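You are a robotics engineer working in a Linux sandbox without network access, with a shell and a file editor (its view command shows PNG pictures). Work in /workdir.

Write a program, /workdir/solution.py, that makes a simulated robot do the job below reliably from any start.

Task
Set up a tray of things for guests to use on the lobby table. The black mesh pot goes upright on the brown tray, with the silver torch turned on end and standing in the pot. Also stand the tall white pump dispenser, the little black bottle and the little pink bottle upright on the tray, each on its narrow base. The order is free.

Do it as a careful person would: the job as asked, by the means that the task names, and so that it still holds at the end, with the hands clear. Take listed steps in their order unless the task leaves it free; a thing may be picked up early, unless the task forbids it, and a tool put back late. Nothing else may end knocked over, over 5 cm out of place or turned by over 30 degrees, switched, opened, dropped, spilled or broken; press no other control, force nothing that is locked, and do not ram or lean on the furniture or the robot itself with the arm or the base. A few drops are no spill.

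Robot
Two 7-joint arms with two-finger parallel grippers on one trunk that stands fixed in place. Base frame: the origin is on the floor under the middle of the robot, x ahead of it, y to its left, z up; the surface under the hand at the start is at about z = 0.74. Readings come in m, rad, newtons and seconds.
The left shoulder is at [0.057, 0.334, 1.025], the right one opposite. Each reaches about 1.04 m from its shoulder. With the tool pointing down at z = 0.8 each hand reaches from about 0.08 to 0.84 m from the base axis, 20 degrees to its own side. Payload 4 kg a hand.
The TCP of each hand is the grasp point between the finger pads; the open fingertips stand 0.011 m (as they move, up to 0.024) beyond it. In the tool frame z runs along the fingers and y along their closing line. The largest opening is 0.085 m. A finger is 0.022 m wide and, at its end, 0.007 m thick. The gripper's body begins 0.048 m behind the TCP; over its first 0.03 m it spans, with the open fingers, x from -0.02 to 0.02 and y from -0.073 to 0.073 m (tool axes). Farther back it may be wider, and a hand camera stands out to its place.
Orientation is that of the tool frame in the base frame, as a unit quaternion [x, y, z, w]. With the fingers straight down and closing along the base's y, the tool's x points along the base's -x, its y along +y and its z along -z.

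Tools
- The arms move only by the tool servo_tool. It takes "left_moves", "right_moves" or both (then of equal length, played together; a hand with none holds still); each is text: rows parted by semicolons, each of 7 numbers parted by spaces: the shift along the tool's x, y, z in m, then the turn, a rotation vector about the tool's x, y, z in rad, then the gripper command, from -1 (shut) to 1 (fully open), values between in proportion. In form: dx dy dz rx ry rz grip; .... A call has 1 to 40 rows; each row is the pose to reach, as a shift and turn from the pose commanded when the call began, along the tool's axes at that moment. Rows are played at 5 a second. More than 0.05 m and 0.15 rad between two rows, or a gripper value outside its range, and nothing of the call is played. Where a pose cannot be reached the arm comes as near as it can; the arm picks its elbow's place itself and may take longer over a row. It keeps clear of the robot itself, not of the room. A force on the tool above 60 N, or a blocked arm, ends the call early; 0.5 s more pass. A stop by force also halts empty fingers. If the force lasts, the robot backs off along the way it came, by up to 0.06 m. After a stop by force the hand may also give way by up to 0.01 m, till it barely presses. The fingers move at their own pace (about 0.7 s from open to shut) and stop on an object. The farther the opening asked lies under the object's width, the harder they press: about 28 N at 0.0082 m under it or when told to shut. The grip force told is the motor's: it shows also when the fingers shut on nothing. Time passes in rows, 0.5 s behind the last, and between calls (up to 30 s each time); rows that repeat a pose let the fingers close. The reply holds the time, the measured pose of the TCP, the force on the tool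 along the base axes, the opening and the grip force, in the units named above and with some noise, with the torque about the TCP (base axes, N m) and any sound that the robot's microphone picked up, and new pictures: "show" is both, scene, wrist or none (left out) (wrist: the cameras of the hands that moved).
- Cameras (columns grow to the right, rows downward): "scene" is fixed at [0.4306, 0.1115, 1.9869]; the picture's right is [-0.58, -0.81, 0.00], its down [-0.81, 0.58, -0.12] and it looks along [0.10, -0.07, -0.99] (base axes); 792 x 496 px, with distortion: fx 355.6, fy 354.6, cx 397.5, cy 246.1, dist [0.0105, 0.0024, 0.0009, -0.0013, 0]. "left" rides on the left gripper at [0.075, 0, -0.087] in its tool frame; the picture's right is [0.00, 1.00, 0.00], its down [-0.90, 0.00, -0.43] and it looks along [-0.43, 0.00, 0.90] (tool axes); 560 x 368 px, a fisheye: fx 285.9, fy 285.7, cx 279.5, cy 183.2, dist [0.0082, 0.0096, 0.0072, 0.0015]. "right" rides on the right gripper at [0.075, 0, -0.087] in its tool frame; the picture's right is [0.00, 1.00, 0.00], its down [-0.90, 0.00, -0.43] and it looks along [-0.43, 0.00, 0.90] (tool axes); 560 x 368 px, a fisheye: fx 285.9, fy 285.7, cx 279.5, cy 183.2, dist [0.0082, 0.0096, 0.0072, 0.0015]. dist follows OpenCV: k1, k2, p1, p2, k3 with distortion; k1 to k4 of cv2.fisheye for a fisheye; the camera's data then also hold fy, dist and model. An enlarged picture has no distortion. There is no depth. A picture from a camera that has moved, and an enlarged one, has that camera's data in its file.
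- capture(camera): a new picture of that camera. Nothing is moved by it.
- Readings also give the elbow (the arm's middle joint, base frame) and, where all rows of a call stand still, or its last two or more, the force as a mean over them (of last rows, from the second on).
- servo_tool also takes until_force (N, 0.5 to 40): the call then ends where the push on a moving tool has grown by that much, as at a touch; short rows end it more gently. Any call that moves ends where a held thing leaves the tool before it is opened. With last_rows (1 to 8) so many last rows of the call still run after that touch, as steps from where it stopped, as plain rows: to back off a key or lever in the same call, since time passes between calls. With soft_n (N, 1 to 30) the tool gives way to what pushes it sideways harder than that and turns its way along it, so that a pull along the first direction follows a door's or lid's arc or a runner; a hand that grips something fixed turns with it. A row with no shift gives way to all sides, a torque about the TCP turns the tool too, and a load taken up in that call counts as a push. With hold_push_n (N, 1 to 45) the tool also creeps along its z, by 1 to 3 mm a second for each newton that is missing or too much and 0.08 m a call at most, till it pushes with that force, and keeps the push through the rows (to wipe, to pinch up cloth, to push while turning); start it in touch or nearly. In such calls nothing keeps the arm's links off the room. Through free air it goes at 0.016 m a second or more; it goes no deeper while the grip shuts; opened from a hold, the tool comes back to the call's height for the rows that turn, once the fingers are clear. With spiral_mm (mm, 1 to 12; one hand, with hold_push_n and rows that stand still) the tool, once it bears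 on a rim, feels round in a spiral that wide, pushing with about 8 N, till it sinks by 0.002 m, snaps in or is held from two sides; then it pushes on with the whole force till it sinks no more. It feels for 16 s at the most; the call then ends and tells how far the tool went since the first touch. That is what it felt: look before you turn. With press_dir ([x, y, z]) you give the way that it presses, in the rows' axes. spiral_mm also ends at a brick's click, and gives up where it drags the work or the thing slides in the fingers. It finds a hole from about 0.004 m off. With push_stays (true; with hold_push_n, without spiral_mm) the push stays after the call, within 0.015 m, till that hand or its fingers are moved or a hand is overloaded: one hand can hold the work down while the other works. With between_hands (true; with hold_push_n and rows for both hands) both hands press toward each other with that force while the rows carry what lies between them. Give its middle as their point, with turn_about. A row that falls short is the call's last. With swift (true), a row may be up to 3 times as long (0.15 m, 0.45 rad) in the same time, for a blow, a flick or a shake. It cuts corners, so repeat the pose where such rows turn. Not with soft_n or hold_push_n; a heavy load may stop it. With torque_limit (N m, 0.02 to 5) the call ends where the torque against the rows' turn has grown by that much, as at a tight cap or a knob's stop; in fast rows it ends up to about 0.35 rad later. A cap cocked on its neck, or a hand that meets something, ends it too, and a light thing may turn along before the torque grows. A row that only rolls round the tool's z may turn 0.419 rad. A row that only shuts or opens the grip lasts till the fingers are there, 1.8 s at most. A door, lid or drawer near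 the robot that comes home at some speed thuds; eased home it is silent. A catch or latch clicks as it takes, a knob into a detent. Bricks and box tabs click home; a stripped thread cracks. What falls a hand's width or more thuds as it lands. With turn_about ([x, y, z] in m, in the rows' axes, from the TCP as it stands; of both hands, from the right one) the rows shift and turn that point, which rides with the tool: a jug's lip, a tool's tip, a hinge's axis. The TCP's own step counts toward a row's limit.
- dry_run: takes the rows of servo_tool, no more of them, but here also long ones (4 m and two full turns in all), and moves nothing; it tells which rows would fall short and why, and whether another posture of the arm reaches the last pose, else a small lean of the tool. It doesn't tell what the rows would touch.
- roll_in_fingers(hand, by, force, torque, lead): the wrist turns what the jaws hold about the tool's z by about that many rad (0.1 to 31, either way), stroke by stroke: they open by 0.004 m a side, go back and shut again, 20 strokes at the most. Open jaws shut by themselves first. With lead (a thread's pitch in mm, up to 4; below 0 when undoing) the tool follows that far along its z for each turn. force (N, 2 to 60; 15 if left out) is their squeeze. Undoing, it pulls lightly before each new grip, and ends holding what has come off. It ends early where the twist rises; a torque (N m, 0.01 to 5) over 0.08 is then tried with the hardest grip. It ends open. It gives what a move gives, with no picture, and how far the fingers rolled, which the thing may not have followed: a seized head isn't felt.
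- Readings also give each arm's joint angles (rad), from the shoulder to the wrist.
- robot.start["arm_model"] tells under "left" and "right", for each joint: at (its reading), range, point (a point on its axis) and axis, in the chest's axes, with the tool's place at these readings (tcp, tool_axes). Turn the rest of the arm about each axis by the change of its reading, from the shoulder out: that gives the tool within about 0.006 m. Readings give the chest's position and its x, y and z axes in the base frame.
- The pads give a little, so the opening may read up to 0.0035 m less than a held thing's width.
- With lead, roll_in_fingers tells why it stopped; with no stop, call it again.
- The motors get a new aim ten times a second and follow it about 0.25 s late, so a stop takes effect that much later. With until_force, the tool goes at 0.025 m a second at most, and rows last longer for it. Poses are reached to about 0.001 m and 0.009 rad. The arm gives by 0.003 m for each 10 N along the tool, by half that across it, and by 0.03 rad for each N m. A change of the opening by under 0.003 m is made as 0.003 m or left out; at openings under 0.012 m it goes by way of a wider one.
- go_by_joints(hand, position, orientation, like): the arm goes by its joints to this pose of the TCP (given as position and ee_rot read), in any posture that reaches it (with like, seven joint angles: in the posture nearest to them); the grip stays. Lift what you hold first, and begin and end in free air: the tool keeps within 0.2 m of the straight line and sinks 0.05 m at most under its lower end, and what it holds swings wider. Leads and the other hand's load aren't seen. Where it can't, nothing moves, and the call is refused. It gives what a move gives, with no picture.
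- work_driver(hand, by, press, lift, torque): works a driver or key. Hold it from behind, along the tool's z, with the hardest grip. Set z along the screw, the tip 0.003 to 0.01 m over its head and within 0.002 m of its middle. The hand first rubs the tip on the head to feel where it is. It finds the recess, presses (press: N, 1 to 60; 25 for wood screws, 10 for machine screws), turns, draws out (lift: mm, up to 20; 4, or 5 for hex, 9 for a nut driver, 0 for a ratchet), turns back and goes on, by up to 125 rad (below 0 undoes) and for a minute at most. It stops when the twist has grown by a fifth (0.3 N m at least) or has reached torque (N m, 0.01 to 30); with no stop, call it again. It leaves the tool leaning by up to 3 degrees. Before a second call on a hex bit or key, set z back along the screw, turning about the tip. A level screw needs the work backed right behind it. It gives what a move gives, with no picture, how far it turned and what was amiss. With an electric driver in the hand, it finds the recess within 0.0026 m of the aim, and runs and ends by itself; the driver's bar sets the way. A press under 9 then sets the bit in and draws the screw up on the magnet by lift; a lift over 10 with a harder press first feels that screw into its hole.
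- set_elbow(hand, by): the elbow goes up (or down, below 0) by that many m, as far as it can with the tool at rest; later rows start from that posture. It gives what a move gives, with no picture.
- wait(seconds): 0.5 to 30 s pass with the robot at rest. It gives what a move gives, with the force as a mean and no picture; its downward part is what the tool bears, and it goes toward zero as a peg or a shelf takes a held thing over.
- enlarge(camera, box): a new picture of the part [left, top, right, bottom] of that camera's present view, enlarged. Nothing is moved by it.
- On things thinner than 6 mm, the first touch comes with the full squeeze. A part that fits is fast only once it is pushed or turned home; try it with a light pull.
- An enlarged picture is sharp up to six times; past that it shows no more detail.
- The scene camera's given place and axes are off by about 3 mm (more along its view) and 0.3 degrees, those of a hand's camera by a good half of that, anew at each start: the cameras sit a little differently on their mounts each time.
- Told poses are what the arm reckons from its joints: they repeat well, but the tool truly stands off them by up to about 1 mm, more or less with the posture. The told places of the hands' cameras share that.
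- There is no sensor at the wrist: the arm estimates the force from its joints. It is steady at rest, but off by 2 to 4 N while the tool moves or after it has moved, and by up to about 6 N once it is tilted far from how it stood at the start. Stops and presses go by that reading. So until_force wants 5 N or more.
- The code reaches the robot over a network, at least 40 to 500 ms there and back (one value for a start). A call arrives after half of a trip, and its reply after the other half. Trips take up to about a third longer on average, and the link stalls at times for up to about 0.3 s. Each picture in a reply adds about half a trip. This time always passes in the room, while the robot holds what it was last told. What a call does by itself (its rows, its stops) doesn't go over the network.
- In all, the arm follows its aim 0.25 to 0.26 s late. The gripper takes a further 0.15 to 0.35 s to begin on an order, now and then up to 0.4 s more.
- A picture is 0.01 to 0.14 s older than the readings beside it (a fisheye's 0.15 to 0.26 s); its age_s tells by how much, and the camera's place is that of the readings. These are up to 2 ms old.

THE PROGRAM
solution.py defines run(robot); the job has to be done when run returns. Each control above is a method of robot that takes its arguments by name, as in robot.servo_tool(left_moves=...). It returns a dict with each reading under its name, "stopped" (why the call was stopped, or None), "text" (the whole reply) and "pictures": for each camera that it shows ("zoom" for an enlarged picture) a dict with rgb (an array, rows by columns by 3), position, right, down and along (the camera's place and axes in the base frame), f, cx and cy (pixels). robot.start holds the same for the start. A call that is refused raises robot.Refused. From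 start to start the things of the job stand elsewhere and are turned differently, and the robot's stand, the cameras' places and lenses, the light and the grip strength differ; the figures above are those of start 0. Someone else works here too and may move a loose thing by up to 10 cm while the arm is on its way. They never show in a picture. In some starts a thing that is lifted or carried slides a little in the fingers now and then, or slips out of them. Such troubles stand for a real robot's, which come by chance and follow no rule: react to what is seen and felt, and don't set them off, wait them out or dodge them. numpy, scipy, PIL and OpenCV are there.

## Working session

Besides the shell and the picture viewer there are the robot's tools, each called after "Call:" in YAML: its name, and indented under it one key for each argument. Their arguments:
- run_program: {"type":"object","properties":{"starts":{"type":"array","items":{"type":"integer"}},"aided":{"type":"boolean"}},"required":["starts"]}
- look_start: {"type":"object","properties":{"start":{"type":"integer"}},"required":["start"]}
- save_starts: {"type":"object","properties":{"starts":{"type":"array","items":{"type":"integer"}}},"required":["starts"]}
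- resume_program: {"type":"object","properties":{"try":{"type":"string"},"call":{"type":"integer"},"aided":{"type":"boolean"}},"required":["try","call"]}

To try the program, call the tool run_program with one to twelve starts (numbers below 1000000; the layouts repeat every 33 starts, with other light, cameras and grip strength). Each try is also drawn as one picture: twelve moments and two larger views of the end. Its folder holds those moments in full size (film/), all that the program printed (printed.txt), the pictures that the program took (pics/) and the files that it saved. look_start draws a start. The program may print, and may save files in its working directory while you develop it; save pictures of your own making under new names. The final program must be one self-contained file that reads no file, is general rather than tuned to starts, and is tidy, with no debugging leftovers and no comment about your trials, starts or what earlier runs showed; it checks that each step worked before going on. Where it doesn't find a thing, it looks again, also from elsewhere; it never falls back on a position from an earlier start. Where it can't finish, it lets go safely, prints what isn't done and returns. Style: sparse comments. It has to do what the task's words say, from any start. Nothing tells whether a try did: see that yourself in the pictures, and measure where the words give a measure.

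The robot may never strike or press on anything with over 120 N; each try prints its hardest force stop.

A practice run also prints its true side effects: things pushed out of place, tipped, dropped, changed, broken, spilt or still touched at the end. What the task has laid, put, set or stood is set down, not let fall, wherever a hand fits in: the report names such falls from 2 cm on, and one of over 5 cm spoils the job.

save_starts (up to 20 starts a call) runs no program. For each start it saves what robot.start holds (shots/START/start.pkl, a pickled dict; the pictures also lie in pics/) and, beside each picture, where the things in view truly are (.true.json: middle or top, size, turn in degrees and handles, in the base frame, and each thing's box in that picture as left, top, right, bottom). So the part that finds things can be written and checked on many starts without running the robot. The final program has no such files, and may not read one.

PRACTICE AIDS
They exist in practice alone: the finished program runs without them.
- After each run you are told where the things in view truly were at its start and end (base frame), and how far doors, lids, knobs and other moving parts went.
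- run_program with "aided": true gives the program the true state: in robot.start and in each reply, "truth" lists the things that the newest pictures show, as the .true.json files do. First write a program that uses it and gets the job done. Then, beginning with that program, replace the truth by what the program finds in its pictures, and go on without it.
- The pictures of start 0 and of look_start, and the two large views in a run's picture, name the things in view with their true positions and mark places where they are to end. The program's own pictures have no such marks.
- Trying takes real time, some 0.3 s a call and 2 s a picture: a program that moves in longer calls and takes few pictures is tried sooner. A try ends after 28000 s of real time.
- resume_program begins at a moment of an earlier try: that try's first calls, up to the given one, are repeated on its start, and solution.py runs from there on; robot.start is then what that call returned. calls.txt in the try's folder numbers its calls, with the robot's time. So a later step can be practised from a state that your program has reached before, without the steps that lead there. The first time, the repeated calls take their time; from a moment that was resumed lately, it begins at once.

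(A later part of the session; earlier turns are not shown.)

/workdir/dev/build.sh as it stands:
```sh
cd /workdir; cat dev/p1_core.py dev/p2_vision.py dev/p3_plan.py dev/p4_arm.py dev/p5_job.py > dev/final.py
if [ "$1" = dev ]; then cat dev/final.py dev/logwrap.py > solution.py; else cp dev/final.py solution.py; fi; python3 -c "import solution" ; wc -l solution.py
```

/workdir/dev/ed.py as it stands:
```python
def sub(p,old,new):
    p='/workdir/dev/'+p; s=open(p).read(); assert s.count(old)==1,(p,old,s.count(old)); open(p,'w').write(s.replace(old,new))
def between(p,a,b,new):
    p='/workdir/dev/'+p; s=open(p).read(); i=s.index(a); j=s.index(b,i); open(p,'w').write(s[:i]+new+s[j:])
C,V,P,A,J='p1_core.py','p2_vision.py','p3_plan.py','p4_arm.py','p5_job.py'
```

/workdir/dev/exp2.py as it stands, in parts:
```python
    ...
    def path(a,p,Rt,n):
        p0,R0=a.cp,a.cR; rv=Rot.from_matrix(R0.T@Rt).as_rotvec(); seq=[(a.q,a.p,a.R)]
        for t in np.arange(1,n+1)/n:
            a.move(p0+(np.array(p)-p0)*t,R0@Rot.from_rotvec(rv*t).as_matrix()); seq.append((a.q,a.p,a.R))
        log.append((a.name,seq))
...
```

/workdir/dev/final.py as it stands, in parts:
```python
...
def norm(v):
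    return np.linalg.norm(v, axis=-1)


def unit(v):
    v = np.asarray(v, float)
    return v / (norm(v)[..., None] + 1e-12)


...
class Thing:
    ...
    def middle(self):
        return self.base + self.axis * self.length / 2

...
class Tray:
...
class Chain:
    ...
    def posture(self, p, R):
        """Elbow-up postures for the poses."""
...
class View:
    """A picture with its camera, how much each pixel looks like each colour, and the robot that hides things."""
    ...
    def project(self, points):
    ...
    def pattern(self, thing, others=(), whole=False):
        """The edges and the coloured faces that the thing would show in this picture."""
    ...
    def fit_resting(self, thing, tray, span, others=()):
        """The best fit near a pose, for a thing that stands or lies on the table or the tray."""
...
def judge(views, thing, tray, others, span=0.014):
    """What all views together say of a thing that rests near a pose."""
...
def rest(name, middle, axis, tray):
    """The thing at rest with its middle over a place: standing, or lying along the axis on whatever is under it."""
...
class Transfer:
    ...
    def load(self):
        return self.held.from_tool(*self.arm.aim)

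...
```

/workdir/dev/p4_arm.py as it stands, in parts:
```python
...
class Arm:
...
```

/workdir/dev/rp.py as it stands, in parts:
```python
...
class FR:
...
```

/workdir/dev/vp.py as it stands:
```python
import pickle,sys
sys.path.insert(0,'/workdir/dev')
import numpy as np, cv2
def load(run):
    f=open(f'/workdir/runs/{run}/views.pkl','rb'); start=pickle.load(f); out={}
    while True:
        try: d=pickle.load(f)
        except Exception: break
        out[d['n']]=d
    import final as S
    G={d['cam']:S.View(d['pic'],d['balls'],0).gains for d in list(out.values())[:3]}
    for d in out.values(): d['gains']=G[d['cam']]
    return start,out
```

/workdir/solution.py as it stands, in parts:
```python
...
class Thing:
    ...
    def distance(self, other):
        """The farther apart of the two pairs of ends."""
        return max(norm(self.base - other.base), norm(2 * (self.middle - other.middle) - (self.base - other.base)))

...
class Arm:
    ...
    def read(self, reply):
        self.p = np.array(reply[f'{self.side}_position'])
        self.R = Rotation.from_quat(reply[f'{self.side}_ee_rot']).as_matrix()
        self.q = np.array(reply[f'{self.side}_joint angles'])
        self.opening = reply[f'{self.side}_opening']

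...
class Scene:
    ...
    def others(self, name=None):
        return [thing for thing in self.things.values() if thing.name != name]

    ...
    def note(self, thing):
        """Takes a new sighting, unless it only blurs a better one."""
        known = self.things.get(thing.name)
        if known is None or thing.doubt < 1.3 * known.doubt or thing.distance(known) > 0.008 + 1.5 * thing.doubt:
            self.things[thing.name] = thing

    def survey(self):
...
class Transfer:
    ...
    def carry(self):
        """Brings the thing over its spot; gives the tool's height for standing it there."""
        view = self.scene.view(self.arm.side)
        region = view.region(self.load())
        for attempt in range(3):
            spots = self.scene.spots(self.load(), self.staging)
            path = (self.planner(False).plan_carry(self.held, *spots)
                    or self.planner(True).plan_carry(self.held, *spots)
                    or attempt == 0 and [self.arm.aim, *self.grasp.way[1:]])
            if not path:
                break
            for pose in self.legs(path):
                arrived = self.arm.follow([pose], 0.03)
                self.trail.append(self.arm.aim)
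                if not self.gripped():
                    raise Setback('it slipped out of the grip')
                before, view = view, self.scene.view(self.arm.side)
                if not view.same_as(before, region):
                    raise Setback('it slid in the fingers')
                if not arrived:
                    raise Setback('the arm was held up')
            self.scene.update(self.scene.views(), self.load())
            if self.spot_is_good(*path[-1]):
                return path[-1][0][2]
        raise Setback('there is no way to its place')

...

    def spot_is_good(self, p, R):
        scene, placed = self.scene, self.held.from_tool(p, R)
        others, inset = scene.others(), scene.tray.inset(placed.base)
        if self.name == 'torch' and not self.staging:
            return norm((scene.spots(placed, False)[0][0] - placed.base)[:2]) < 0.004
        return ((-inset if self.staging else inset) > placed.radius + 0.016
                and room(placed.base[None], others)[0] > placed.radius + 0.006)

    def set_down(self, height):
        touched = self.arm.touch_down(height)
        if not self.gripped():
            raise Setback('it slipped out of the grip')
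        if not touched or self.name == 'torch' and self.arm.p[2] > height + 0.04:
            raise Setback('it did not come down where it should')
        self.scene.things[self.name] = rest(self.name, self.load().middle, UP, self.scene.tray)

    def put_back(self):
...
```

View /workdir/v/b.png

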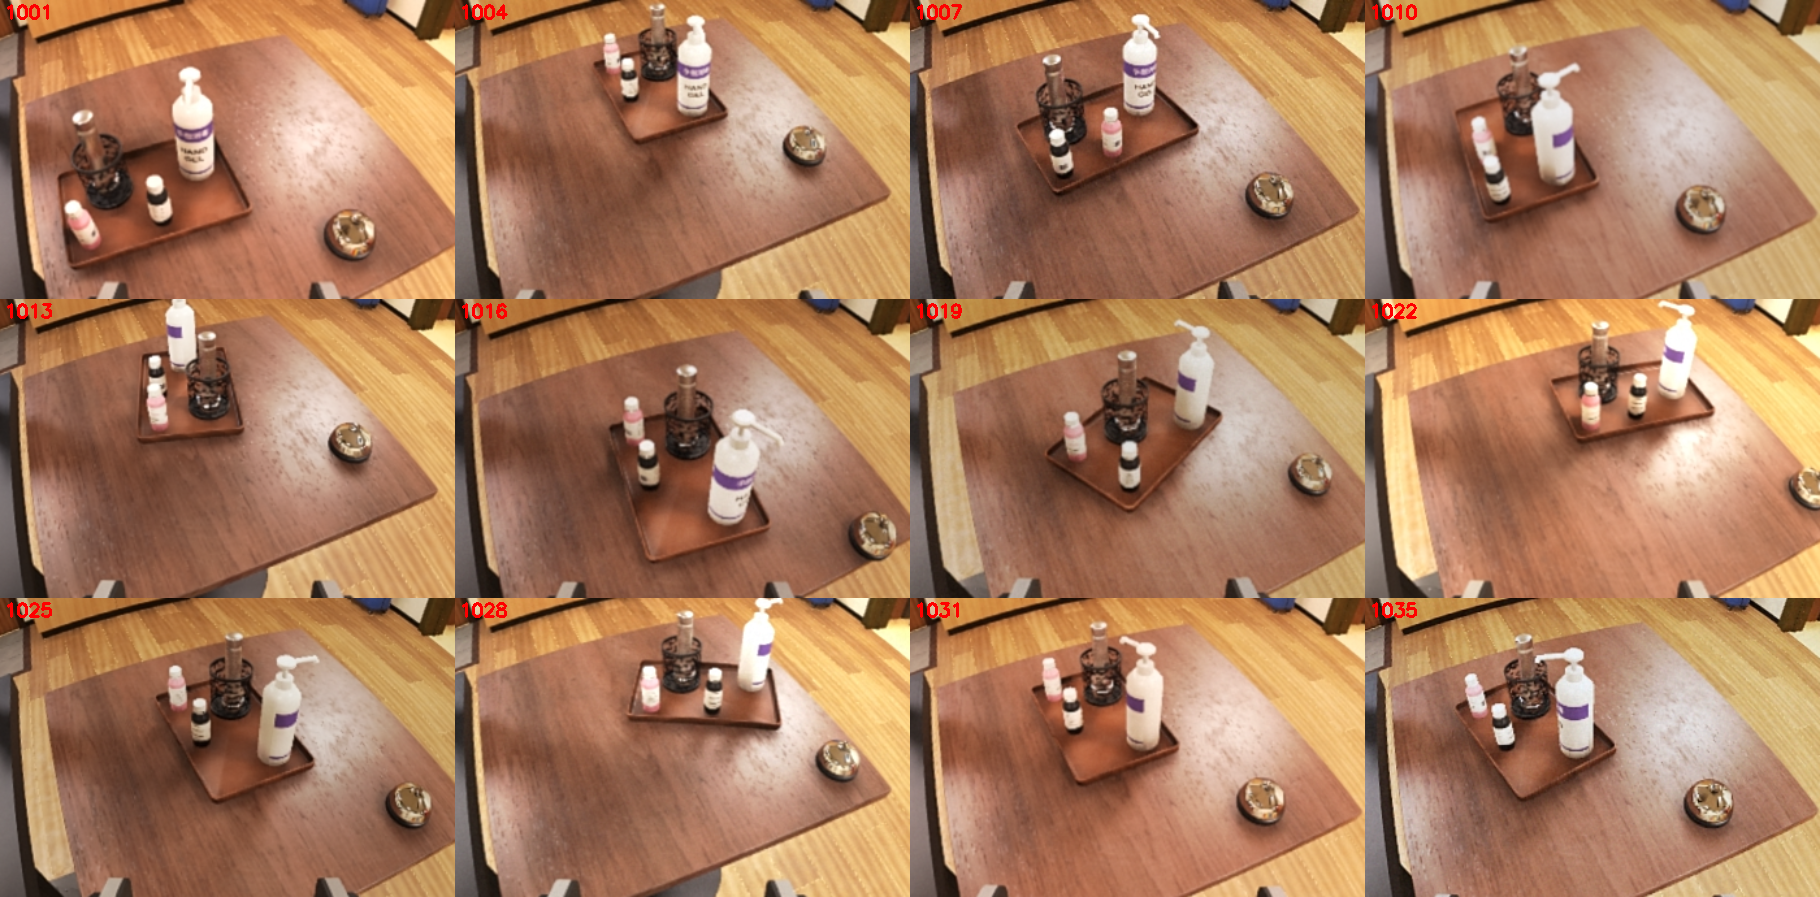

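```bash
cd /workdir; export OMP_NUM_THREADS=1 OPENBLAS_NUM_THREADS=1; cat runs/026_start1013/pics/132_left.json; echo; cat > dev/rq.py <<'E'
"""replay from the pics of an unlogged run"""
import sys,json,glob; sys.path.insert(0,'/workdir/dev')
from rp import *
st,_=load('025_start242')
def pic(run,n):
    f=glob.glob(f'/workdir/runs/{run}/pics/{n:03d}_*.json')[0]; j=json.load(open(f)); j['rgb']=cv2.imread(f[:-4]+'png')[...,::-1].copy(); return j
CAM=np.array([[0,1,0],[-.9,0,-.43],[-.43,0,.9]]); CAM=S.unit(CAM)
def pose(j):
    R=S.Rotation.from_matrix(np.column_stack([j[k] for k in('right','down','along')])@CAM).as_matrix(); return np.array(j['position'])-R@[.075,0,-.087],R
def views(run,n,gains={}):
    P=[pic(run,n+k) for k in range(3)]; arms=[S.Arm(FR(st),k) for k in('left','right')]
    for a,j in zip(arms,P[1:]):
        a.p,a.R=pose(j); a.q=a.chain.posture(a.p[None],a.R[None])[0][0]; a.opening=.03 if a.p[2]<1.05 else .06; a.aim=a.p,a.R
    body=np.vstack([a.body() for a in arms]); V=[]
    for k,(j,e) in enumerate(zip(P,(.004,.002,.002))):
        v=S.View(j,body,e,gains.get((run,k))); gains[run,k]=v.gains; V.append(v)
    return V,arms
E
cat > /tmp/c.py <<'E'
import sys; sys.path.insert(0,'/workdir/dev')
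from rq import *
run='026_start1013'; tray=S.Tray((.553,.123),np.radians(74)); pot=S.rest('pot',np.array([.575,.05,.8]),S.UP,tray); ims=[]
views(run,5)
for n in (49,90,131,141,156,212,221,231,281,291):
    V,arms=views(run,n); a=arms[0]; load=[]
    if a.p[2]<1.05: load=[S.Thing('torch',a.p-S.UP*.122,S.UP)]
    print(n,'tcp',a.p,'tilt',np.degrees(np.arccos(-a.R[2,2])).round(),end=' ')
    for v in V:
        f=v.fit_resting(pot,tray,.014,load); print(f'| {f.score:.2f} seen {f.seen:.2f} {((f.thing.base-pot.base)[:2]*1000).round()}',end=' ')
    r=S.judge(V,pot,tray,load); print('=>',round(r.score,2),((r.thing.base-pot.base)[:2]*1000).round(),round(r.thing.doubt*1000,1))
    if n in (131,141,221,231):
        for v in V:
            im=v.picture['rgb'].copy(); u,w=v.project(pot.middle[None]); 
            for x,y in zip(*v.project(v.pattern(pot,load).edges)): cv2.circle(im,(int(x),int(y)),0,(0,255,0),-1)
            ims.append(cv2.resize(cv2.getRectSubPix(im,(200,200),(float(u[0]),float(w[0]))),(300,300)))
cv2.imwrite('/workdir/v/a.png',np.vstack([np.hstack(ims[i:i+6]) for i in (0,6)])[...,::-1])
E
python3 /tmp/c.py
```

```text
{"position": [0.556, 0.0901, 1.1014], "right": [-0.8642, -0.5032, 0.0039], "down": [-0.4593, 0.7855, -0.4147], "along": [0.2057, -0.3602, -0.91], "f": 285.9, "cx": 279.5, "cy": 183.2, "fy": 285.7, "dist": [0.0082, 0.0096, 0.0072, 0.0015], "model": "fisheye", "age_s": 0.162}
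49 tcp [0.549 0.087 0.878] tilt 15.0 | 0.67 seen 0.61 [1. 9.] | 0.48 seen 0.61 [-2. 13.] | 0.33 seen 0.79 [ 0. 12.] => 0.47 [-1. 12.] 3.1
90 tcp [0.38  0.47  1.121] tilt 56.0 | 0.58 seen 1.00 [-1. 10.] | 0.73 seen 1.00 [-1. 11.] | 0.66 seen 1.00 [-3. 15.] => 0.63 [-1. 12.] 4.1
131 tcp [0.565 0.074 0.988] tilt 50.0 | 0.58 seen 0.77 [3. 7.] | 0.00 seen 0.00 [0. 0.] | 0.68 seen 0.93 [-5.  8.] => 0.6 [-3.  8.] 5.7
141 tcp [0.566 0.067 0.988] tilt 50.0 | 0.62 seen 0.75 [3. 7.] | 0.00 seen 0.02 [0. 0.] | 0.66 seen 0.91 [-8.  7.] => 0.61 [-5.  7.] 5.4
156 tcp [0.38  0.471 1.121] tilt 56.0 | 0.56 seen 1.00 [1. 0.] | 0.71 seen 1.00 [1. 1.] | 0.68 seen 1.00 [-1.  7.] => 0.63 [1. 3.] 4.1
212 tcp [0.573 0.067 0.988] tilt 50.0 | 0.55 seen 0.75 [ 6. -2.] | 0.00 seen 0.04 [0. 0.] | 0.64 seen 0.96 [-6. -2.] => 0.57 [-4. -2.] 5.7
221 tcp [0.573 0.06  0.988] tilt 50.0 | 0.55 seen 0.73 [ 6. -2.] | 0.37 seen 0.30 [-1.  2.] | 0.65 seen 0.89 [0. 8.] => 0.57 [1. 6.] 5.7
231 tcp [0.576 0.067 0.988] tilt 50.0 | 0.54 seen 0.77 [ 6. -1.] | 0.00 seen 0.04 [0. 0.] | 0.66 seen 0.91 [-1.  7.] => 0.57 [1. 6.] 5.8
281 tcp [0.568 0.066 0.988] tilt 65.0 | 0.56 seen 0.77 [ 6. -1.] | 0.28 seen 0.30 [ 4. -1.] | 0.66 seen 0.91 [0. 8.] => 0.56 [1. 6.] 5.6
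291 tcp [0.569 0.06  0.988] tilt 65.0 | 0.58 seen 0.73 [ 6. -1.] | 0.00 seen 0.09 [18. 17.] | 0.66 seen 0.91 [-6. -2.] => 0.59 [-3. -2.] 5.6
```

View /workdir/v/a.png

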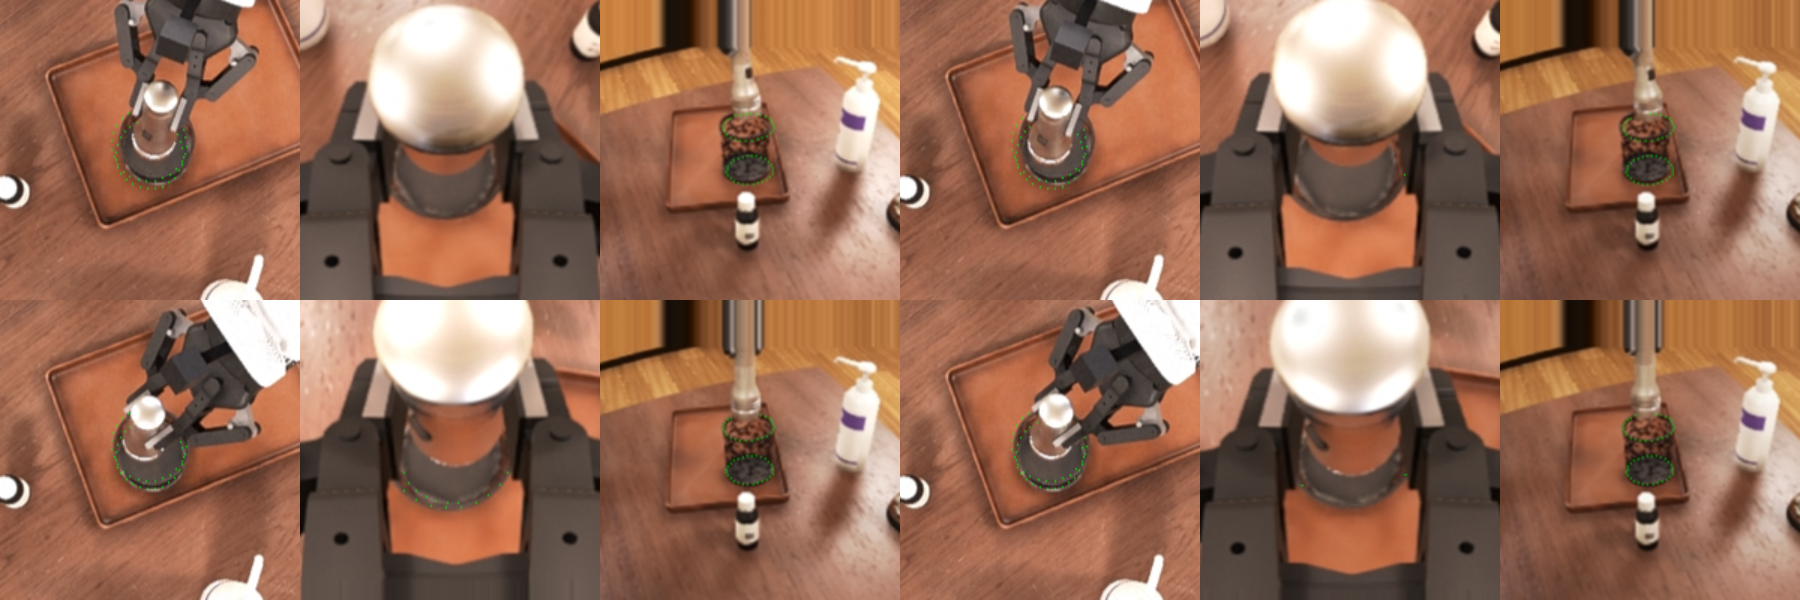

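```bash
cd /workdir; export OMP_NUM_THREADS=1 OPENBLAS_NUM_THREADS=1; cat > /tmp/d.py <<'E'
import sys,glob,os,pickle; sys.path.insert(0,'/workdir/dev')
from rp import *
rows=[]
for p in sorted(glob.glob('/workdir/runs/01[467]_*')+glob.glob('/workdir/runs/025_*')):
    run=os.path.basename(p); f=open(p+'/views.pkl','rb'); pickle.load(f); last=None; cnt=0; after=None
    while True:
        try: d=pickle.load(f)
        except Exception: break
        d.pop('pic')
        if d['load'] and d['load'][0]=='torch' and 'torch' not in d['things'] and d['load'][2][2]>.99 and d['cam']=='scene': last=d; cnt+=1; after=None
        elif last and after is None and d['cam']=='scene': after=d
    d=last; side=min(d['arms'],key=lambda k:d['arms'][k][0][2]); P,R=d['arms'][side][:2]; fw=S.unit(R[:,2]*[1,1,0])[:2]; A=np.array([fw,[-fw[1],fw[0]]])
    base=d['load'][1][:2]; tp=np.array(d['truth']['pen pot']['centre'][:2]); tt=np.array(d['truth']['torch']['centre'][:2]); ft=np.array(after['truth']['torch']['centre'][:2]); fp=np.array(after['truth']['pen pot']['centre'][:2])
    r=np.r_[A@(base-tp),A@(tt-base),A@(ft-base),A@(ft-fp),np.linalg.norm(fp-tp)]*1000; rows.append(r)
    print(run[-3:],cnt,r.round(),d['truth']['torch']['tilt'],round(np.degrees(np.arccos(-R[2,2]))),int(np.sign(R[2,0])),round(d['things']['pot'][2]*1000,1))
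rows=np.array(rows); print('aim-pot, centre-aim, final-aim, final-pot, potmoved'); print(rows.mean(0).round(1),rows.std(0).round(1))
E
python3 /tmp/d.py
```

```text
105 1 [ 7. -3. -4. -0. -3. -1.  3. -4.  0.] 93 65 1 3.8
211 1 [-2. -4. -2. -1. -2.  0. -4. -3.  0.] 94 80 1 3.0
212 1 [ 6. -0. -3.  0. -3.  0.  4. -0.  0.] 93 80 1 3.7
213 1 [ 1. -1. -3. -0. -2. -0. -2. -1.  0.] 92 80 1 3.8
214 2 [ -1.  -8.  -3.  -1.  -3.  -2.  -4. -10.   0.] 93 80 1 5.1
215 1 [ 4.  1.  3. -3.  6. -3. 10. -2.  0.] 93 80 1 3.0
216 1 [ 1.  3. -4. -0. -4.  4. -2.  4.  3.] 93 80 -1 3.8
221 1 [ 3. -1. -2. -0. -2. -0.  1. -1.  0.] 93 80 1 4.1
205 1 [ 0. -5. -3. -1. -3. -1. -3. -5.  0.] 93 80 -1 3.3
206 1 [ 0. -6. -3. -1. -3. -2. -3. -8.  0.] 93 80 -1 3.2
207 1 [ 2.  1. -6. -3. -5. -2. -3. -1.  0.] 93 80 -1 3.1
208 1 [-0.  5.  1.  1.  6.  1.  6.  5.  0.] 97 80 1 4.7
209 1 [ 6. -1. -3. -0. -2. -1.  3. -2.  0.] 93 80 1 3.4
210 1 [ 2. -3. -3. -2. -1. -0.  1. -4.  0.] 94 80 -1 3.5
217 1 [ 0.  1. -3. -0. -3. -0. -2.  1.  0.] 93 80 1 3.4
218 1 [-3.  6. -4.  0. -4.  0. -7.  6.  0.] 93 80 1 3.6
219 1 [ 3. -1. -3. -0. -3. -0.  0. -1.  0.] 93 80 1 3.8
220 1 [ 3.  2. -3. -0. -3.  1. -1.  4.  1.] 93 65 1 3.0
222 1 [ 1.  3. -3. -0. -3. -1. -2.  2.  0.] 93 80 1 3.6
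231 1 [ 4. -1. -3. -0. -3. -1.  1. -1.  0.] 93 65 1 3.0
223 1 [-3. -1. -3. -2. -3. -2. -6. -3.  0.] 93 80 1 4.5
224 1 [ 2. -3. -3. -1. -3. -1. -1. -4.  0.] 93 65 1 4.5
225 1 [ 4.  1. -2. -1. -2. -2.  2. -1.  0.] 93 65 1 3.4
226 1 [-0.  1. -3. -0. -3. -0. -3.  1.  0.] 93 80 1 3.7
227 2 [ 3. -2. -2. -1. -2. -0.  1. -2.  0.] 93 80 1 5.8
228 1 [ 2.  2. -2. -1. -4. -1. -2.  1.  0.] 93 80 1 3.6
229 1 [-9. -4. -1. -0.  4.  0. -5. -4.  0.] 96 80 1 4.2
230 1 [-1.  0.  0. -1.  6. -1.  5. -0.  0.] 98 65 1 4.8
232 1 [-3. -2. -3. -0. -2.  0. -5. -2.  0.] 93 65 1 3.0
233 1 [ 3.  3. -2. -1. -3. -1. -0.  2.  0.] 93 80 1 3.4
234 1 [ 4. -1. -4.  0. -4.  0.  0. -1.  0.] 93 80 1 3.7
235 1 [-3.  0. -3. -1. -2. -2. -5. -1.  0.] 93 80 1 3.0
236 1 [ 1.  5. -3.  0. -3. -1. -2.  4.  0.] 93 80 -1 3.4
237 1 [-2.  3. -3. -1. -3. -1. -5.  2.  0.] 93 80 1 3.9
238 1 [-2. -1. -3. -1. -3. -2. -5. -3.  0.] 93 80 -1 3.3
239 1 [ 2. -5. -3.  0. -3. -1. -1. -6.  0.] 93 80 -1 3.3
240 1 [ 1. -1. -2. -1. -2. -2. -2. -3.  1.] 93 80 -1 3.1
241 1 [-1. -0.  0. -0.  6. -0.  4. -1.  0.] 97 80 1 4.5
242 1 [-1. -1. -3. -1. -3. -1. -4. -2.  0.] 93 80 1 3.6
243 1 [-3. -2. -3. -0. -3. -0. -6. -2.  0.] 93 80 1 3.4
244 1 [-2. -0. -2. -1.  1. -1. -1. -1.  0.] 95 80 1 3.0
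245 1 [ 3.  0. -3. -0. -3. -1.  1. -1.  0.] 93 80 1 3.0
246 1 [-2.  2.  0. -1.  5.  0.  3.  2.  0.] 96 80 1 4.1
247 1 [ 4. -7. -3. -0. -2. -0.  2. -8.  1.] 94 80 1 4.3
aim-pot, centre-aim, final-aim, final-pot, potmoved
[ 0.8 -0.6 -2.5 -0.6 -1.6 -0.6 -0.8 -1.3  0.1] [3.  3.  1.4 0.8 2.9 1.  3.6 3.3 0.5]
```

```bash
cd /workdir; export OMP_NUM_THREADS=1 OPENBLAS_NUM_THREADS=1; cat > /tmp/e.py <<'E'
exec(open('/workdir/dev/ed.py').read())
sub(J, """        if known is None or thing.doubt < 1.3 * known.doubt or thing.distance(known) > 0.008 + 1.5 * thing.doubt:
            self.things[thing.name] = thing
""", """        if known is None or thing.distance(known) > 0.008 + 1.5 * thing.doubt:
            self.things[thing.name] = thing
        elif thing.doubt < 1.3 * known.doubt:
            self.things[thing.name] = Thing(thing.name, thing.base, thing.axis, min(thing.doubt, known.doubt))
""")
sub(J, "            if self.spot_is_good(*path[-1]):\n", "            if self.spot_is_good(*path[-1], slack=0.004 * (1 + attempt)):\n")
sub(J, "    def spot_is_good(self, p, R):\n", "    def spot_is_good(self, p, R, slack):\n")
sub(J, "placed.base)[:2]) < 0.004\n", "placed.base)[:2]) < slack\n")
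sub(J, """        if not touched or self.name == 'torch' and self.arm.p[2] > height + 0.04:
""", """        if not touched or self.name == 'torch' and self.arm.p[2] > height + 0.04:
            for other in self.scene.others():
                other.doubt = 0.01
""")
E
python3 /tmp/e.py; sh dev/build.sh; diff dev/solution_026.py solution.py; python3 dev/fake.py 014_start212 | tail -1; python3 dev/fake.py 025_start242 | tail -1; awk 'length>120' solution.py | wc -l; rm -rf runs/026*/pics
```

```text
1355 solution.py
1089c1089
<         if known is None or thing.doubt < 1.3 * known.doubt or thing.distance(known) > 0.008 + 1.5 * thing.doubt:
---
>         if known is None or thing.distance(known) > 0.008 + 1.5 * thing.doubt:
1090a1091,1092
>         elif thing.doubt < 1.3 * known.doubt:
>             self.things[thing.name] = Thing(thing.name, thing.base, thing.axis, min(thing.doubt, known.doubt))
1239c1241
<             if self.spot_is_good(*path[-1]):
---
>             if self.spot_is_good(*path[-1], slack=0.004 * (1 + attempt)):
1256c1258
<     def spot_is_good(self, p, R):
---
>     def spot_is_good(self, p, R, slack):
1260c1262
<             return norm((scene.spots(placed, False)[0][0] - placed.base)[:2]) < 0.004
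---
>             return norm((scene.spots(placed, False)[0][0] - placed.base)[:2]) < slack
1268a1271,1272
>             for other in self.scene.others():
>                 other.doubt = 0.01
The tray is set.
The tray is set.
0
```

```bash
cd /workdir && wc -l solution.py && diff solution.py dev/solution_026.py; ls runs | tail -5
```

```text
1355 solution.py
1089c1089
<         if known is None or thing.distance(known) > 0.008 + 1.5 * thing.doubt:
---
>         if known is None or thing.doubt < 1.3 * known.doubt or thing.distance(known) > 0.008 + 1.5 * thing.doubt:
1091,1092d1090
<         elif thing.doubt < 1.3 * known.doubt:
<             self.things[thing.name] = Thing(thing.name, thing.base, thing.axis, min(thing.doubt, known.doubt))
1241c1239
<             if self.spot_is_good(*path[-1], slack=0.004 * (1 + attempt)):
---
>             if self.spot_is_good(*path[-1]):
1258c1256
<     def spot_is_good(self, p, R, slack):
---
>     def spot_is_good(self, p, R):
1262c1260
<             return norm((scene.spots(placed, False)[0][0] - placed.base)[:2]) < slack
---
>             return norm((scene.spots(placed, False)[0][0] - placed.base)[:2]) < 0.004
1271,1272d1268
<             for other in self.scene.others():
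<                 other.doubt = 0.01
026_start1022
026_start1025
026_start1028
026_start1031
026_start1035
```

Call:
run_program:
  starts: [1002,1003,1005,1006,1008,1009,1011,1012,1014,1015,1017,1018]
  aided: false

```text
start 1002: the program ran to its end; ended at 369 s after 217 calls; force stops 0; side effects: none; picture: runs/027_start1002/film.png
truly, at the start (base frame, m): pen pot middle [0.271, 0.293, 0.789], turned 20.0 degrees; guest room tray middle [0.471, 0.029, 0.75], turned 102.0 degrees; torch middle [0.286, -0.012, 0.762], turned -92.0 degrees; hand gel pump bottle middle [0.727, -0.129, 0.825], turned 176.0 degrees; shoe spray bottle middle [0.406, -0.279, 0.787], turned -2.0 degrees; lotion bottle middle [0.289, -0.197, 0.787], turned -121.0 degrees; hand gel pump middle [0.728, -0.12, 0.934], slid to -0.0 (shut 0.0, open 0.014); desk bell middle [0.687, -0.26, 0.771], turned -90.0 degrees
truly, at the end (base frame, m): pen pot middle [0.495, 0.094, 0.793], turned -23.0 degrees; guest room tray middle [0.471, 0.029, 0.75], turned 102.0 degrees; torch middle [0.492, 0.095, 0.83], turned 117.0 degrees; dryer stand middle [4.962, 1.356, 0.631], turned -90.0 degrees; hand gel pump bottle middle [0.537, -0.057, 0.829], turned -99.0 degrees; shoe spray bottle middle [0.419, 0.009, 0.791], turned 69.0 degrees; lotion bottle middle [0.392, 0.124, 0.791], turned -73.0 degrees
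truly, parts that move: hand gel pump slides from 0 (shut) to 14 (open) mm: -0 at the start, -0 to -0 on the way, -0 at the end
The tray is set.

start 1003: the program ran to its end; ended at 387 s after 220 calls; force stops 0; side effects: none; picture: runs/027_start1003/film.png
truly, at the start (base frame, m): pen pot middle [0.469, 0.343, 0.789], turned 14.0 degrees; guest room tray middle [0.559, 0.073, 0.75], turned 81.0 degrees; torch middle [0.293, 0.134, 0.762], turned -10.0 degrees; hand gel pump bottle middle [0.838, 0.233, 0.825], turned -124.0 degrees; shoe spray bottle middle [0.469, -0.155, 0.787], turned -31.0 degrees; lotion bottle middle [0.285, -0.188, 0.787], turned 24.0 degrees; hand gel pump middle [0.83, 0.238, 0.934], slid to -0.0 (shut 0.0, open 0.014); desk bell middle [0.73, -0.21, 0.771], turned -90.0 degrees
truly, at the end (base frame, m): pen pot middle [0.602, 0.132, 0.793], turned -14.0 degrees; guest room tray middle [0.559, 0.073, 0.75], turned 81.0 degrees; torch middle [0.599, 0.131, 0.83], turned 45.0 degrees; dryer stand middle [4.962, 1.408, 0.631], turned -90.0 degrees; hand gel pump bottle middle [0.591, -0.028, 0.829], turned -88.0 degrees; shoe spray bottle middle [0.5, 0.072, 0.791], turned 5.0 degrees; lotion bottle middle [0.486, -0.024, 0.791], turned 144.0 degrees
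truly, parts that move: hand gel pump slides from 0 (shut) to 14 (open) mm: -0 at the start, -0 to -0 on the way, -0 at the end
The tray is set.

start 1005: the program ran to its end; ended at 359 s after 205 calls; force stops 0; side effects: none; picture: runs/027_start1005/film.png
truly, at the start (base frame, m): pen pot middle [0.325, 0.35, 0.789], turned 140.0 degrees; guest room tray middle [0.465, 0.024, 0.75], turned 103.0 degrees; torch middle [0.28, 0.034, 0.762], turned 89.0 degrees; hand gel pump bottle middle [0.698, -0.04, 0.825], turned 99.0 degrees; shoe spray bottle middle [0.588, -0.213, 0.787], turned -120.0 degrees; lotion bottle middle [0.334, -0.211, 0.787], turned 31.0 degrees; hand gel pump middle [0.707, -0.039, 0.934], slid to -0.0 (shut 0.0, open 0.014); desk bell middle [0.7, -0.21, 0.771], turned -90.0 degrees
truly, at the end (base frame, m): pen pot middle [0.488, 0.089, 0.793], turned 90.0 degrees; guest room tray middle [0.465, 0.024, 0.75], turned 103.0 degrees; torch middle [0.487, 0.081, 0.83], turned -95.0 degrees; dryer stand middle [5.012, 1.406, 0.631], turned -90.0 degrees; hand gel pump bottle middle [0.531, -0.06, 0.829], turned 158.0 degrees; shoe spray bottle middle [0.431, -0.104, 0.791], turned 177.0 degrees; lotion bottle middle [0.415, -0.001, 0.791], turned 68.0 degrees
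truly, parts that move: hand gel pump slides from 0 (shut) to 14 (open) mm: -0 at the start, -0 to -0 on the way, -0 at the end
The tray is set.

start 1006: the program ran to its end; ended at 429 s after 228 calls; force stops 0; side effects: none; picture: runs/027_start1006/film.png
truly, at the start (base frame, m): pen pot middle [0.744, 0.269, 0.789], turned 87.0 degrees; guest room tray middle [0.606, 0.017, 0.75], turned -110.0 degrees; torch middle [0.537, 0.298, 0.762], turned -140.0 degrees; hand gel pump bottle middle [0.854, -0.016, 0.825], turned 179.0 degrees; shoe spray bottle middle [0.455, -0.248, 0.787], turned 67.0 degrees; lotion bottle middle [0.385, -0.197, 0.787], turned -133.0 degrees
truly, at the end (base frame, m): pen pot middle [0.625, -0.052, 0.793], turned 60.0 degrees; guest room tray middle [0.606, 0.017, 0.75], turned -110.0 degrees; torch middle [0.624, -0.049, 0.83], turned -38.0 degrees; dryer stand middle [5.112, 1.406, 0.631], turned -90.0 degrees; hand gel pump bottle middle [0.682, 0.091, 0.829], turned 153.0 degrees; shoe spray bottle middle [0.557, 0.047, 0.791], turned 103.0 degrees; lotion bottle middle [0.517, -0.068, 0.791], turned -108.0 degrees
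truly, parts that move: hand gel pump slides from 0 (shut) to 14 (open) mm: -0 at the start, -0 to -0 on the way, -0 at the end
Setback with the torch: it is no longer where it was.
The tray is set.

start 1008: the program ran to its end; ended at 381 s after 222 calls; force stops 0; side effects: none; picture: runs/027_start1008/film.png
truly, at the start (base frame, m): pen pot middle [0.667, 0.191, 0.789], turned 23.0 degrees; guest room tray middle [0.599, -0.119, 0.75], turned -177.0 degrees; torch middle [0.258, 0.151, 0.762], turned 47.0 degrees; hand gel pump bottle middle [0.805, 0.027, 0.825], turned 161.0 degrees; shoe spray bottle middle [0.595, -0.327, 0.787], turned 129.0 degrees; lotion bottle middle [0.34, -0.146, 0.787], turned 166.0 degrees; hand gel pump middle [0.808, 0.035, 0.934], slid to -0.0 (shut 0.0, open 0.014)
truly, at the end (base frame, m): pen pot middle [0.537, -0.082, 0.793], turned -8.0 degrees; guest room tray middle [0.599, -0.119, 0.75], turned -177.0 degrees; torch middle [0.534, -0.081, 0.83], turned 93.0 degrees; dryer stand middle [4.962, 1.306, 0.631], turned -90.0 degrees; hand gel pump bottle middle [0.691, -0.088, 0.829], turned 126.0 degrees; shoe spray bottle middle [0.588, -0.175, 0.791], turned 141.0 degrees; lotion bottle middle [0.493, -0.181, 0.791], turned 143.0 degrees
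truly, parts that move: hand gel pump slides from 0 (shut) to 14 (open) mm: -0 at the start, -0 to -0 on the way, -0 at the end
Setback with the mesh pot: it is not between the fingers.
The tray is set.

start 1009: the program ran to its end; ended at 356 s after 231 calls; force stops 0; side effects: none; picture: runs/027_start1009/film.png
truly, at the start (base frame, m): pen pot middle [0.524, 0.255, 0.789], turned -157.0 degrees; guest room tray middle [0.541, 0.018, 0.75], turned -86.0 degrees; torch middle [0.336, 0.185, 0.762], turned -80.0 degrees; hand gel pump bottle middle [0.841, -0.133, 0.825], turned 175.0 degrees; shoe spray bottle middle [0.505, -0.353, 0.787], turned -75.0 degrees; lotion bottle middle [0.371, -0.359, 0.787], turned -37.0 degrees
truly, at the end (base frame, m): pen pot middle [0.57, 0.08, 0.793], turned 178.0 degrees; guest room tray middle [0.541, 0.018, 0.75], turned -86.0 degrees; torch middle [0.568, 0.075, 0.83], turned 81.0 degrees; dryer stand middle [4.962, 1.308, 0.631], turned -90.0 degrees; hand gel pump bottle middle [0.591, -0.076, 0.829], turned -109.0 degrees; shoe spray bottle middle [0.481, 0.0, 0.791], turned -12.0 degrees; lotion bottle middle [0.49, -0.096, 0.791], turned -24.0 degrees
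truly, parts that move: hand gel pump slides from 0 (shut) to 14 (open) mm: -0 at the start, -0 to -0 on the way, -0 at the end
Setback with the torch: it slipped out of the grip.
The tray is set.

start 1011: the program ran to its end; ended at 440 s after 268 calls; force stops 0; side effects: none; picture: runs/027_start1011/film.png
truly, at the start (base frame, m): pen pot middle [0.405, 0.326, 0.789], turned -135.0 degrees; guest room tray middle [0.666, 0.091, 0.75], turned 19.0 degrees; torch middle [0.356, 0.114, 0.762], turned 53.0 degrees; hand gel pump bottle middle [0.818, -0.105, 0.825], turned 168.0 degrees; shoe spray bottle middle [0.536, -0.183, 0.787], turned -173.0 degrees; lotion bottle middle [0.362, -0.103, 0.787], turned 55.0 degrees; hand gel pump middle [0.82, -0.096, 0.934], slid to -0.0 (shut 0.0, open 0.014)
truly, at the end (base frame, m): pen pot middle [0.603, 0.104, 0.793], turned -162.0 degrees; guest room tray middle [0.666, 0.091, 0.75], turned 19.0 degrees; torch middle [0.603, 0.102, 0.83], turned -87.0 degrees; dryer stand middle [4.962, 1.406, 0.631], turned -90.0 degrees; hand gel pump bottle middle [0.748, 0.148, 0.829], turned 155.0 degrees; shoe spray bottle middle [0.587, 0.002, 0.791], turned 102.0 degrees; lotion bottle middle [0.701, 0.038, 0.791], turned -80.0 degrees
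truly, parts that move: hand gel pump slides from 0 (shut) to 14 (open) mm: -0 at the start, -0 to -0 on the way, -0 at the end
Setback with the black bottle: it slid in the fingers.
Setback with the black bottle: it slipped out of the grip.
The tray is set.

start 1012: the program ran to its end; ended at 387 s after 225 calls; force stops 0; side effects: none; picture: runs/027_start1012/film.png
truly, at the start (base frame, m): pen pot middle [0.361, 0.116, 0.789], turned -154.0 degrees; guest room tray middle [0.667, 0.059, 0.75], turned -83.0 degrees; torch middle [0.312, 0.271, 0.762], turned 46.0 degrees; hand gel pump bottle middle [0.635, -0.162, 0.825], turned -98.0 degrees; shoe spray bottle middle [0.62, -0.296, 0.787], turned -15.0 degrees; lotion bottle middle [0.292, -0.264, 0.787], turned 115.0 degrees; hand gel pump middle [0.626, -0.161, 0.934], slid to -0.0 (shut 0.0, open 0.014)
truly, at the end (base frame, m): pen pot middle [0.699, 0.123, 0.793], turned -101.0 degrees; guest room tray middle [0.667, 0.059, 0.75], turned -83.0 degrees; torch middle [0.695, 0.118, 0.83], turned 57.0 degrees; dryer stand middle [4.962, 1.358, 0.631], turned -90.0 degrees; hand gel pump bottle middle [0.725, -0.032, 0.829], turned -62.0 degrees; shoe spray bottle middle [0.611, 0.038, 0.791], turned -4.0 degrees; lotion bottle middle [0.596, 0.16, 0.791], turned 175.0 degrees
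truly, parts that move: hand gel pump slides from 0 (shut) to 14 (open) mm: -0 at the start, -0 to -0 on the way, -0 at the end
The tray is set.

start 1014: the program ran to its end; ended at 517 s after 250 calls; force stops 0; side effects: none; picture: runs/027_start1014/film.png
truly, at the start (base frame, m): pen pot middle [0.467, 0.358, 0.789], turned -129.0 degrees; guest room tray middle [0.452, 0.028, 0.75], turned -88.0 degrees; torch middle [0.267, 0.161, 0.762], turned -105.0 degrees; hand gel pump bottle middle [0.741, 0.165, 0.825], turned -136.0 degrees; shoe spray bottle middle [0.527, -0.26, 0.787], turned -156.0 degrees; lotion bottle middle [0.376, -0.173, 0.787], turned -114.0 degrees; hand gel pump middle [0.735, 0.171, 0.934], slid to -0.0 (shut 0.0, open 0.014); desk bell middle [0.666, -0.21, 0.771], turned -90.0 degrees
truly, at the end (base frame, m): pen pot middle [0.483, 0.092, 0.793], turned -160.0 degrees; guest room tray middle [0.452, 0.028, 0.75], turned -88.0 degrees; torch middle [0.483, 0.092, 0.83], turned 117.0 degrees; dryer stand middle [4.962, 1.406, 0.631], turned -90.0 degrees; hand gel pump bottle middle [0.502, -0.069, 0.829], turned -89.0 degrees; shoe spray bottle middle [0.396, 0.013, 0.791], turned -106.0 degrees; lotion bottle middle [0.399, -0.084, 0.791], turned -126.0 degrees
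truly, parts that move: hand gel pump slides from 0 (shut) to 14 (open) mm: -0 at the start, -0 to -0 on the way, -0 at the end
Setback with the mesh pot: it is not between the fingers.
Setback with the pump dispenser: it slipped out of the grip.
The tray is set.

start 1015: the program ran to its end; ended at 343 s after 222 calls; force stops 0; side effects: none; picture: runs/027_start1015/film.png
truly, at the start (base frame, m): pen pot middle [0.549, 0.266, 0.789], turned -73.0 degrees; guest room tray middle [0.444, 0.053, 0.75], turned 5.0 degrees; torch middle [0.373, 0.269, 0.762], turned -132.0 degrees; hand gel pump bottle middle [0.787, -0.121, 0.825], turned -67.0 degrees; shoe spray bottle middle [0.744, -0.215, 0.787], turned 155.0 degrees; lotion bottle middle [0.463, -0.118, 0.787], turned 34.0 degrees; hand gel pump middle [0.779, -0.125, 0.934], slid to -0.0 (shut 0.0, open 0.014)
truly, at the end (base frame, m): pen pot middle [0.382, 0.081, 0.793], turned -112.0 degrees; guest room tray middle [0.444, 0.053, 0.75], turned 5.0 degrees; torch middle [0.384, 0.089, 0.83], turned -99.0 degrees; dryer stand middle [4.962, 1.356, 0.631], turned -90.0 degrees; hand gel pump bottle middle [0.541, 0.085, 0.829], turned -113.0 degrees; shoe spray bottle middle [0.44, -0.007, 0.791], turned -85.0 degrees; lotion bottle middle [0.341, -0.015, 0.791], turned 58.0 degrees; hand gel pump middle [0.533, 0.089, 0.938], slid to -0.0 (shut 0.0, open 0.014)
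truly, parts that move: hand gel pump slides from 0 (shut) to 14 (open) mm: -0 at the start, -0 to -0 on the way, -0 at the end
The tray is set.

start 1017: the program ran to its end; ended at 353 s after 201 calls; force stops 0; side effects: none; picture: runs/027_start1017/film.png
truly, at the start (base frame, m): pen pot middle [0.792, 0.231, 0.789], turned -92.0 degrees; guest room tray middle [0.69, 0.024, 0.75], turned 174.0 degrees; torch middle [0.481, 0.006, 0.762], turned -90.0 degrees; hand gel pump bottle middle [0.906, 0.086, 0.825], turned -79.0 degrees; shoe spray bottle middle [0.577, -0.206, 0.787], turned 50.0 degrees; lotion bottle middle [0.375, -0.077, 0.787], turned -140.0 degrees
truly, at the end (base frame, m): pen pot middle [0.632, 0.06, 0.793], turned -132.0 degrees; guest room tray middle [0.69, 0.024, 0.75], turned 174.0 degrees; torch middle [0.634, 0.057, 0.83], turned -32.0 degrees; dryer stand middle [5.012, 1.358, 0.631], turned -90.0 degrees; hand gel pump bottle middle [0.782, 0.056, 0.829], turned -103.0 degrees; shoe spray bottle middle [0.696, -0.037, 0.791], turned 50.0 degrees; lotion bottle middle [0.576, -0.025, 0.791], turned -128.0 degrees
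truly, parts that move: hand gel pump slides from 0 (shut) to 14 (open) mm: -0 at the start, -0 to -0 on the way, -0 at the end
The tray is set.

start 1018: the program ran to its end; ended at 366 s after 199 calls; force stops 0; side effects: none; picture: runs/027_start1018/film.png
truly, at the start (base frame, m): pen pot middle [0.684, 0.186, 0.789], turned -102.0 degrees; guest room tray middle [0.473, 0.056, 0.75], turned -94.0 degrees; torch middle [0.263, 0.057, 0.762], turned -62.0 degrees; hand gel pump bottle middle [0.825, 0.004, 0.825], turned 149.0 degrees; shoe spray bottle middle [0.605, -0.234, 0.787], turned -159.0 degrees; lotion bottle middle [0.466, -0.19, 0.787], turned -44.0 degrees
truly, at the end (base frame, m): pen pot middle [0.508, 0.108, 0.793], turned -133.0 degrees; guest room tray middle [0.473, 0.056, 0.75], turned -94.0 degrees; torch middle [0.516, 0.102, 0.83], turned 117.0 degrees; dryer stand middle [4.962, 1.308, 0.631], turned -90.0 degrees; hand gel pump bottle middle [0.514, -0.044, 0.829], turned -140.0 degrees; shoe spray bottle middle [0.416, 0.045, 0.791], turned -99.0 degrees; lotion bottle middle [0.411, -0.05, 0.791], turned -32.0 degrees
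truly, parts that move: hand gel pump slides from 0 (shut) to 14 (open) mm: -0 at the start, -0 to -0 on the way, -0 at the end
The tray is set.
```

```bash
cd /workdir && ls runs | tail -13 && ls runs/027_start1002 && ls runs/027_start1002/film runs/027_start1002/pics | tail -40 && for s in 1006 1008 1009 1011 1014; do echo "== $s"; cat runs/027_start$s/printed.txt; done
```

```text
026_start1035
027_start1002
027_start1003
027_start1005
027_start1006
027_start1008
027_start1009
027_start1011
027_start1012
027_start1014
027_start1015
027_start1017
027_start1018
calls.txt
film
film.png
pics
printed.txt
solution.py
208_left.json
208_left.png
210_right.json
210_right.png
213_left.json
213_left.png
215_left.json
215_left.png
217_left.json
217_left.png
219_left.json
219_left.png
221_left.json
221_left.png
223_left.json
223_left.png
226_left.json
226_left.png
228_left.json
228_left.png
230_left.json
230_left.png
232_left.json
232_left.png
234_left.json
234_left.png
236_left.json
236_left.png
237_zoom.json
237_zoom.png
238_left.json
238_left.png
239_right.json
239_right.png
246_zoom.json
246_zoom.png
247_left.json
247_left.png
248_right.json
248_right.png
== 1006
Setback with the torch: it is no longer where it was.
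The tray is set.
== 1008
Setback with the mesh pot: it is not between the fingers.
The tray is set.
== 1009
Setback with the torch: it slipped out of the grip.
The tray is set.
== 1011
Setback with the black bottle: it slid in the fingers.
Setback with the black bottle: it slipped out of the grip.
The tray is set.
== 1014
Setback with the mesh pot: it is not between the fingers.
Setback with the pump dispenser: it slipped out of the grip.
The tray is set.
```

```bash
cd /workdir && python3 -c "
from PIL import Image
im=Image.open('runs/027_start1002/film.png'); print(im.size)
"
```

```text
(1280, 1000)
```

```bash
cd /workdir && ls runs/027_start1002/film && python3 -c "
from PIL import Image, ImageDraw
import glob
runs=sorted(glob.glob('runs/027_start*'))
W,H=560,368
M=Image.new('RGB',(W*3,H*4))
for i,r in enumerate(runs):
    f=sorted(glob.glob(r+'/pics/*_right.png'))[-1]
    im=Image.open(f).convert('RGB')
    ImageDraw.Draw(im).text((5,5),r[-4:],fill=(255,255,0))
    M.paste(im,((i%3)*W,(i//3)*H))
M.save('dev/m027_right.png')
"
```

```text
00_0s.png
01_47s.png
02_64s.png
03_83s.png
04_109s.png
05_129s.png
06_147s.png
07_181s.png
08_226s.png
09_267s.png
10_321s.png
11_369s.png
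```

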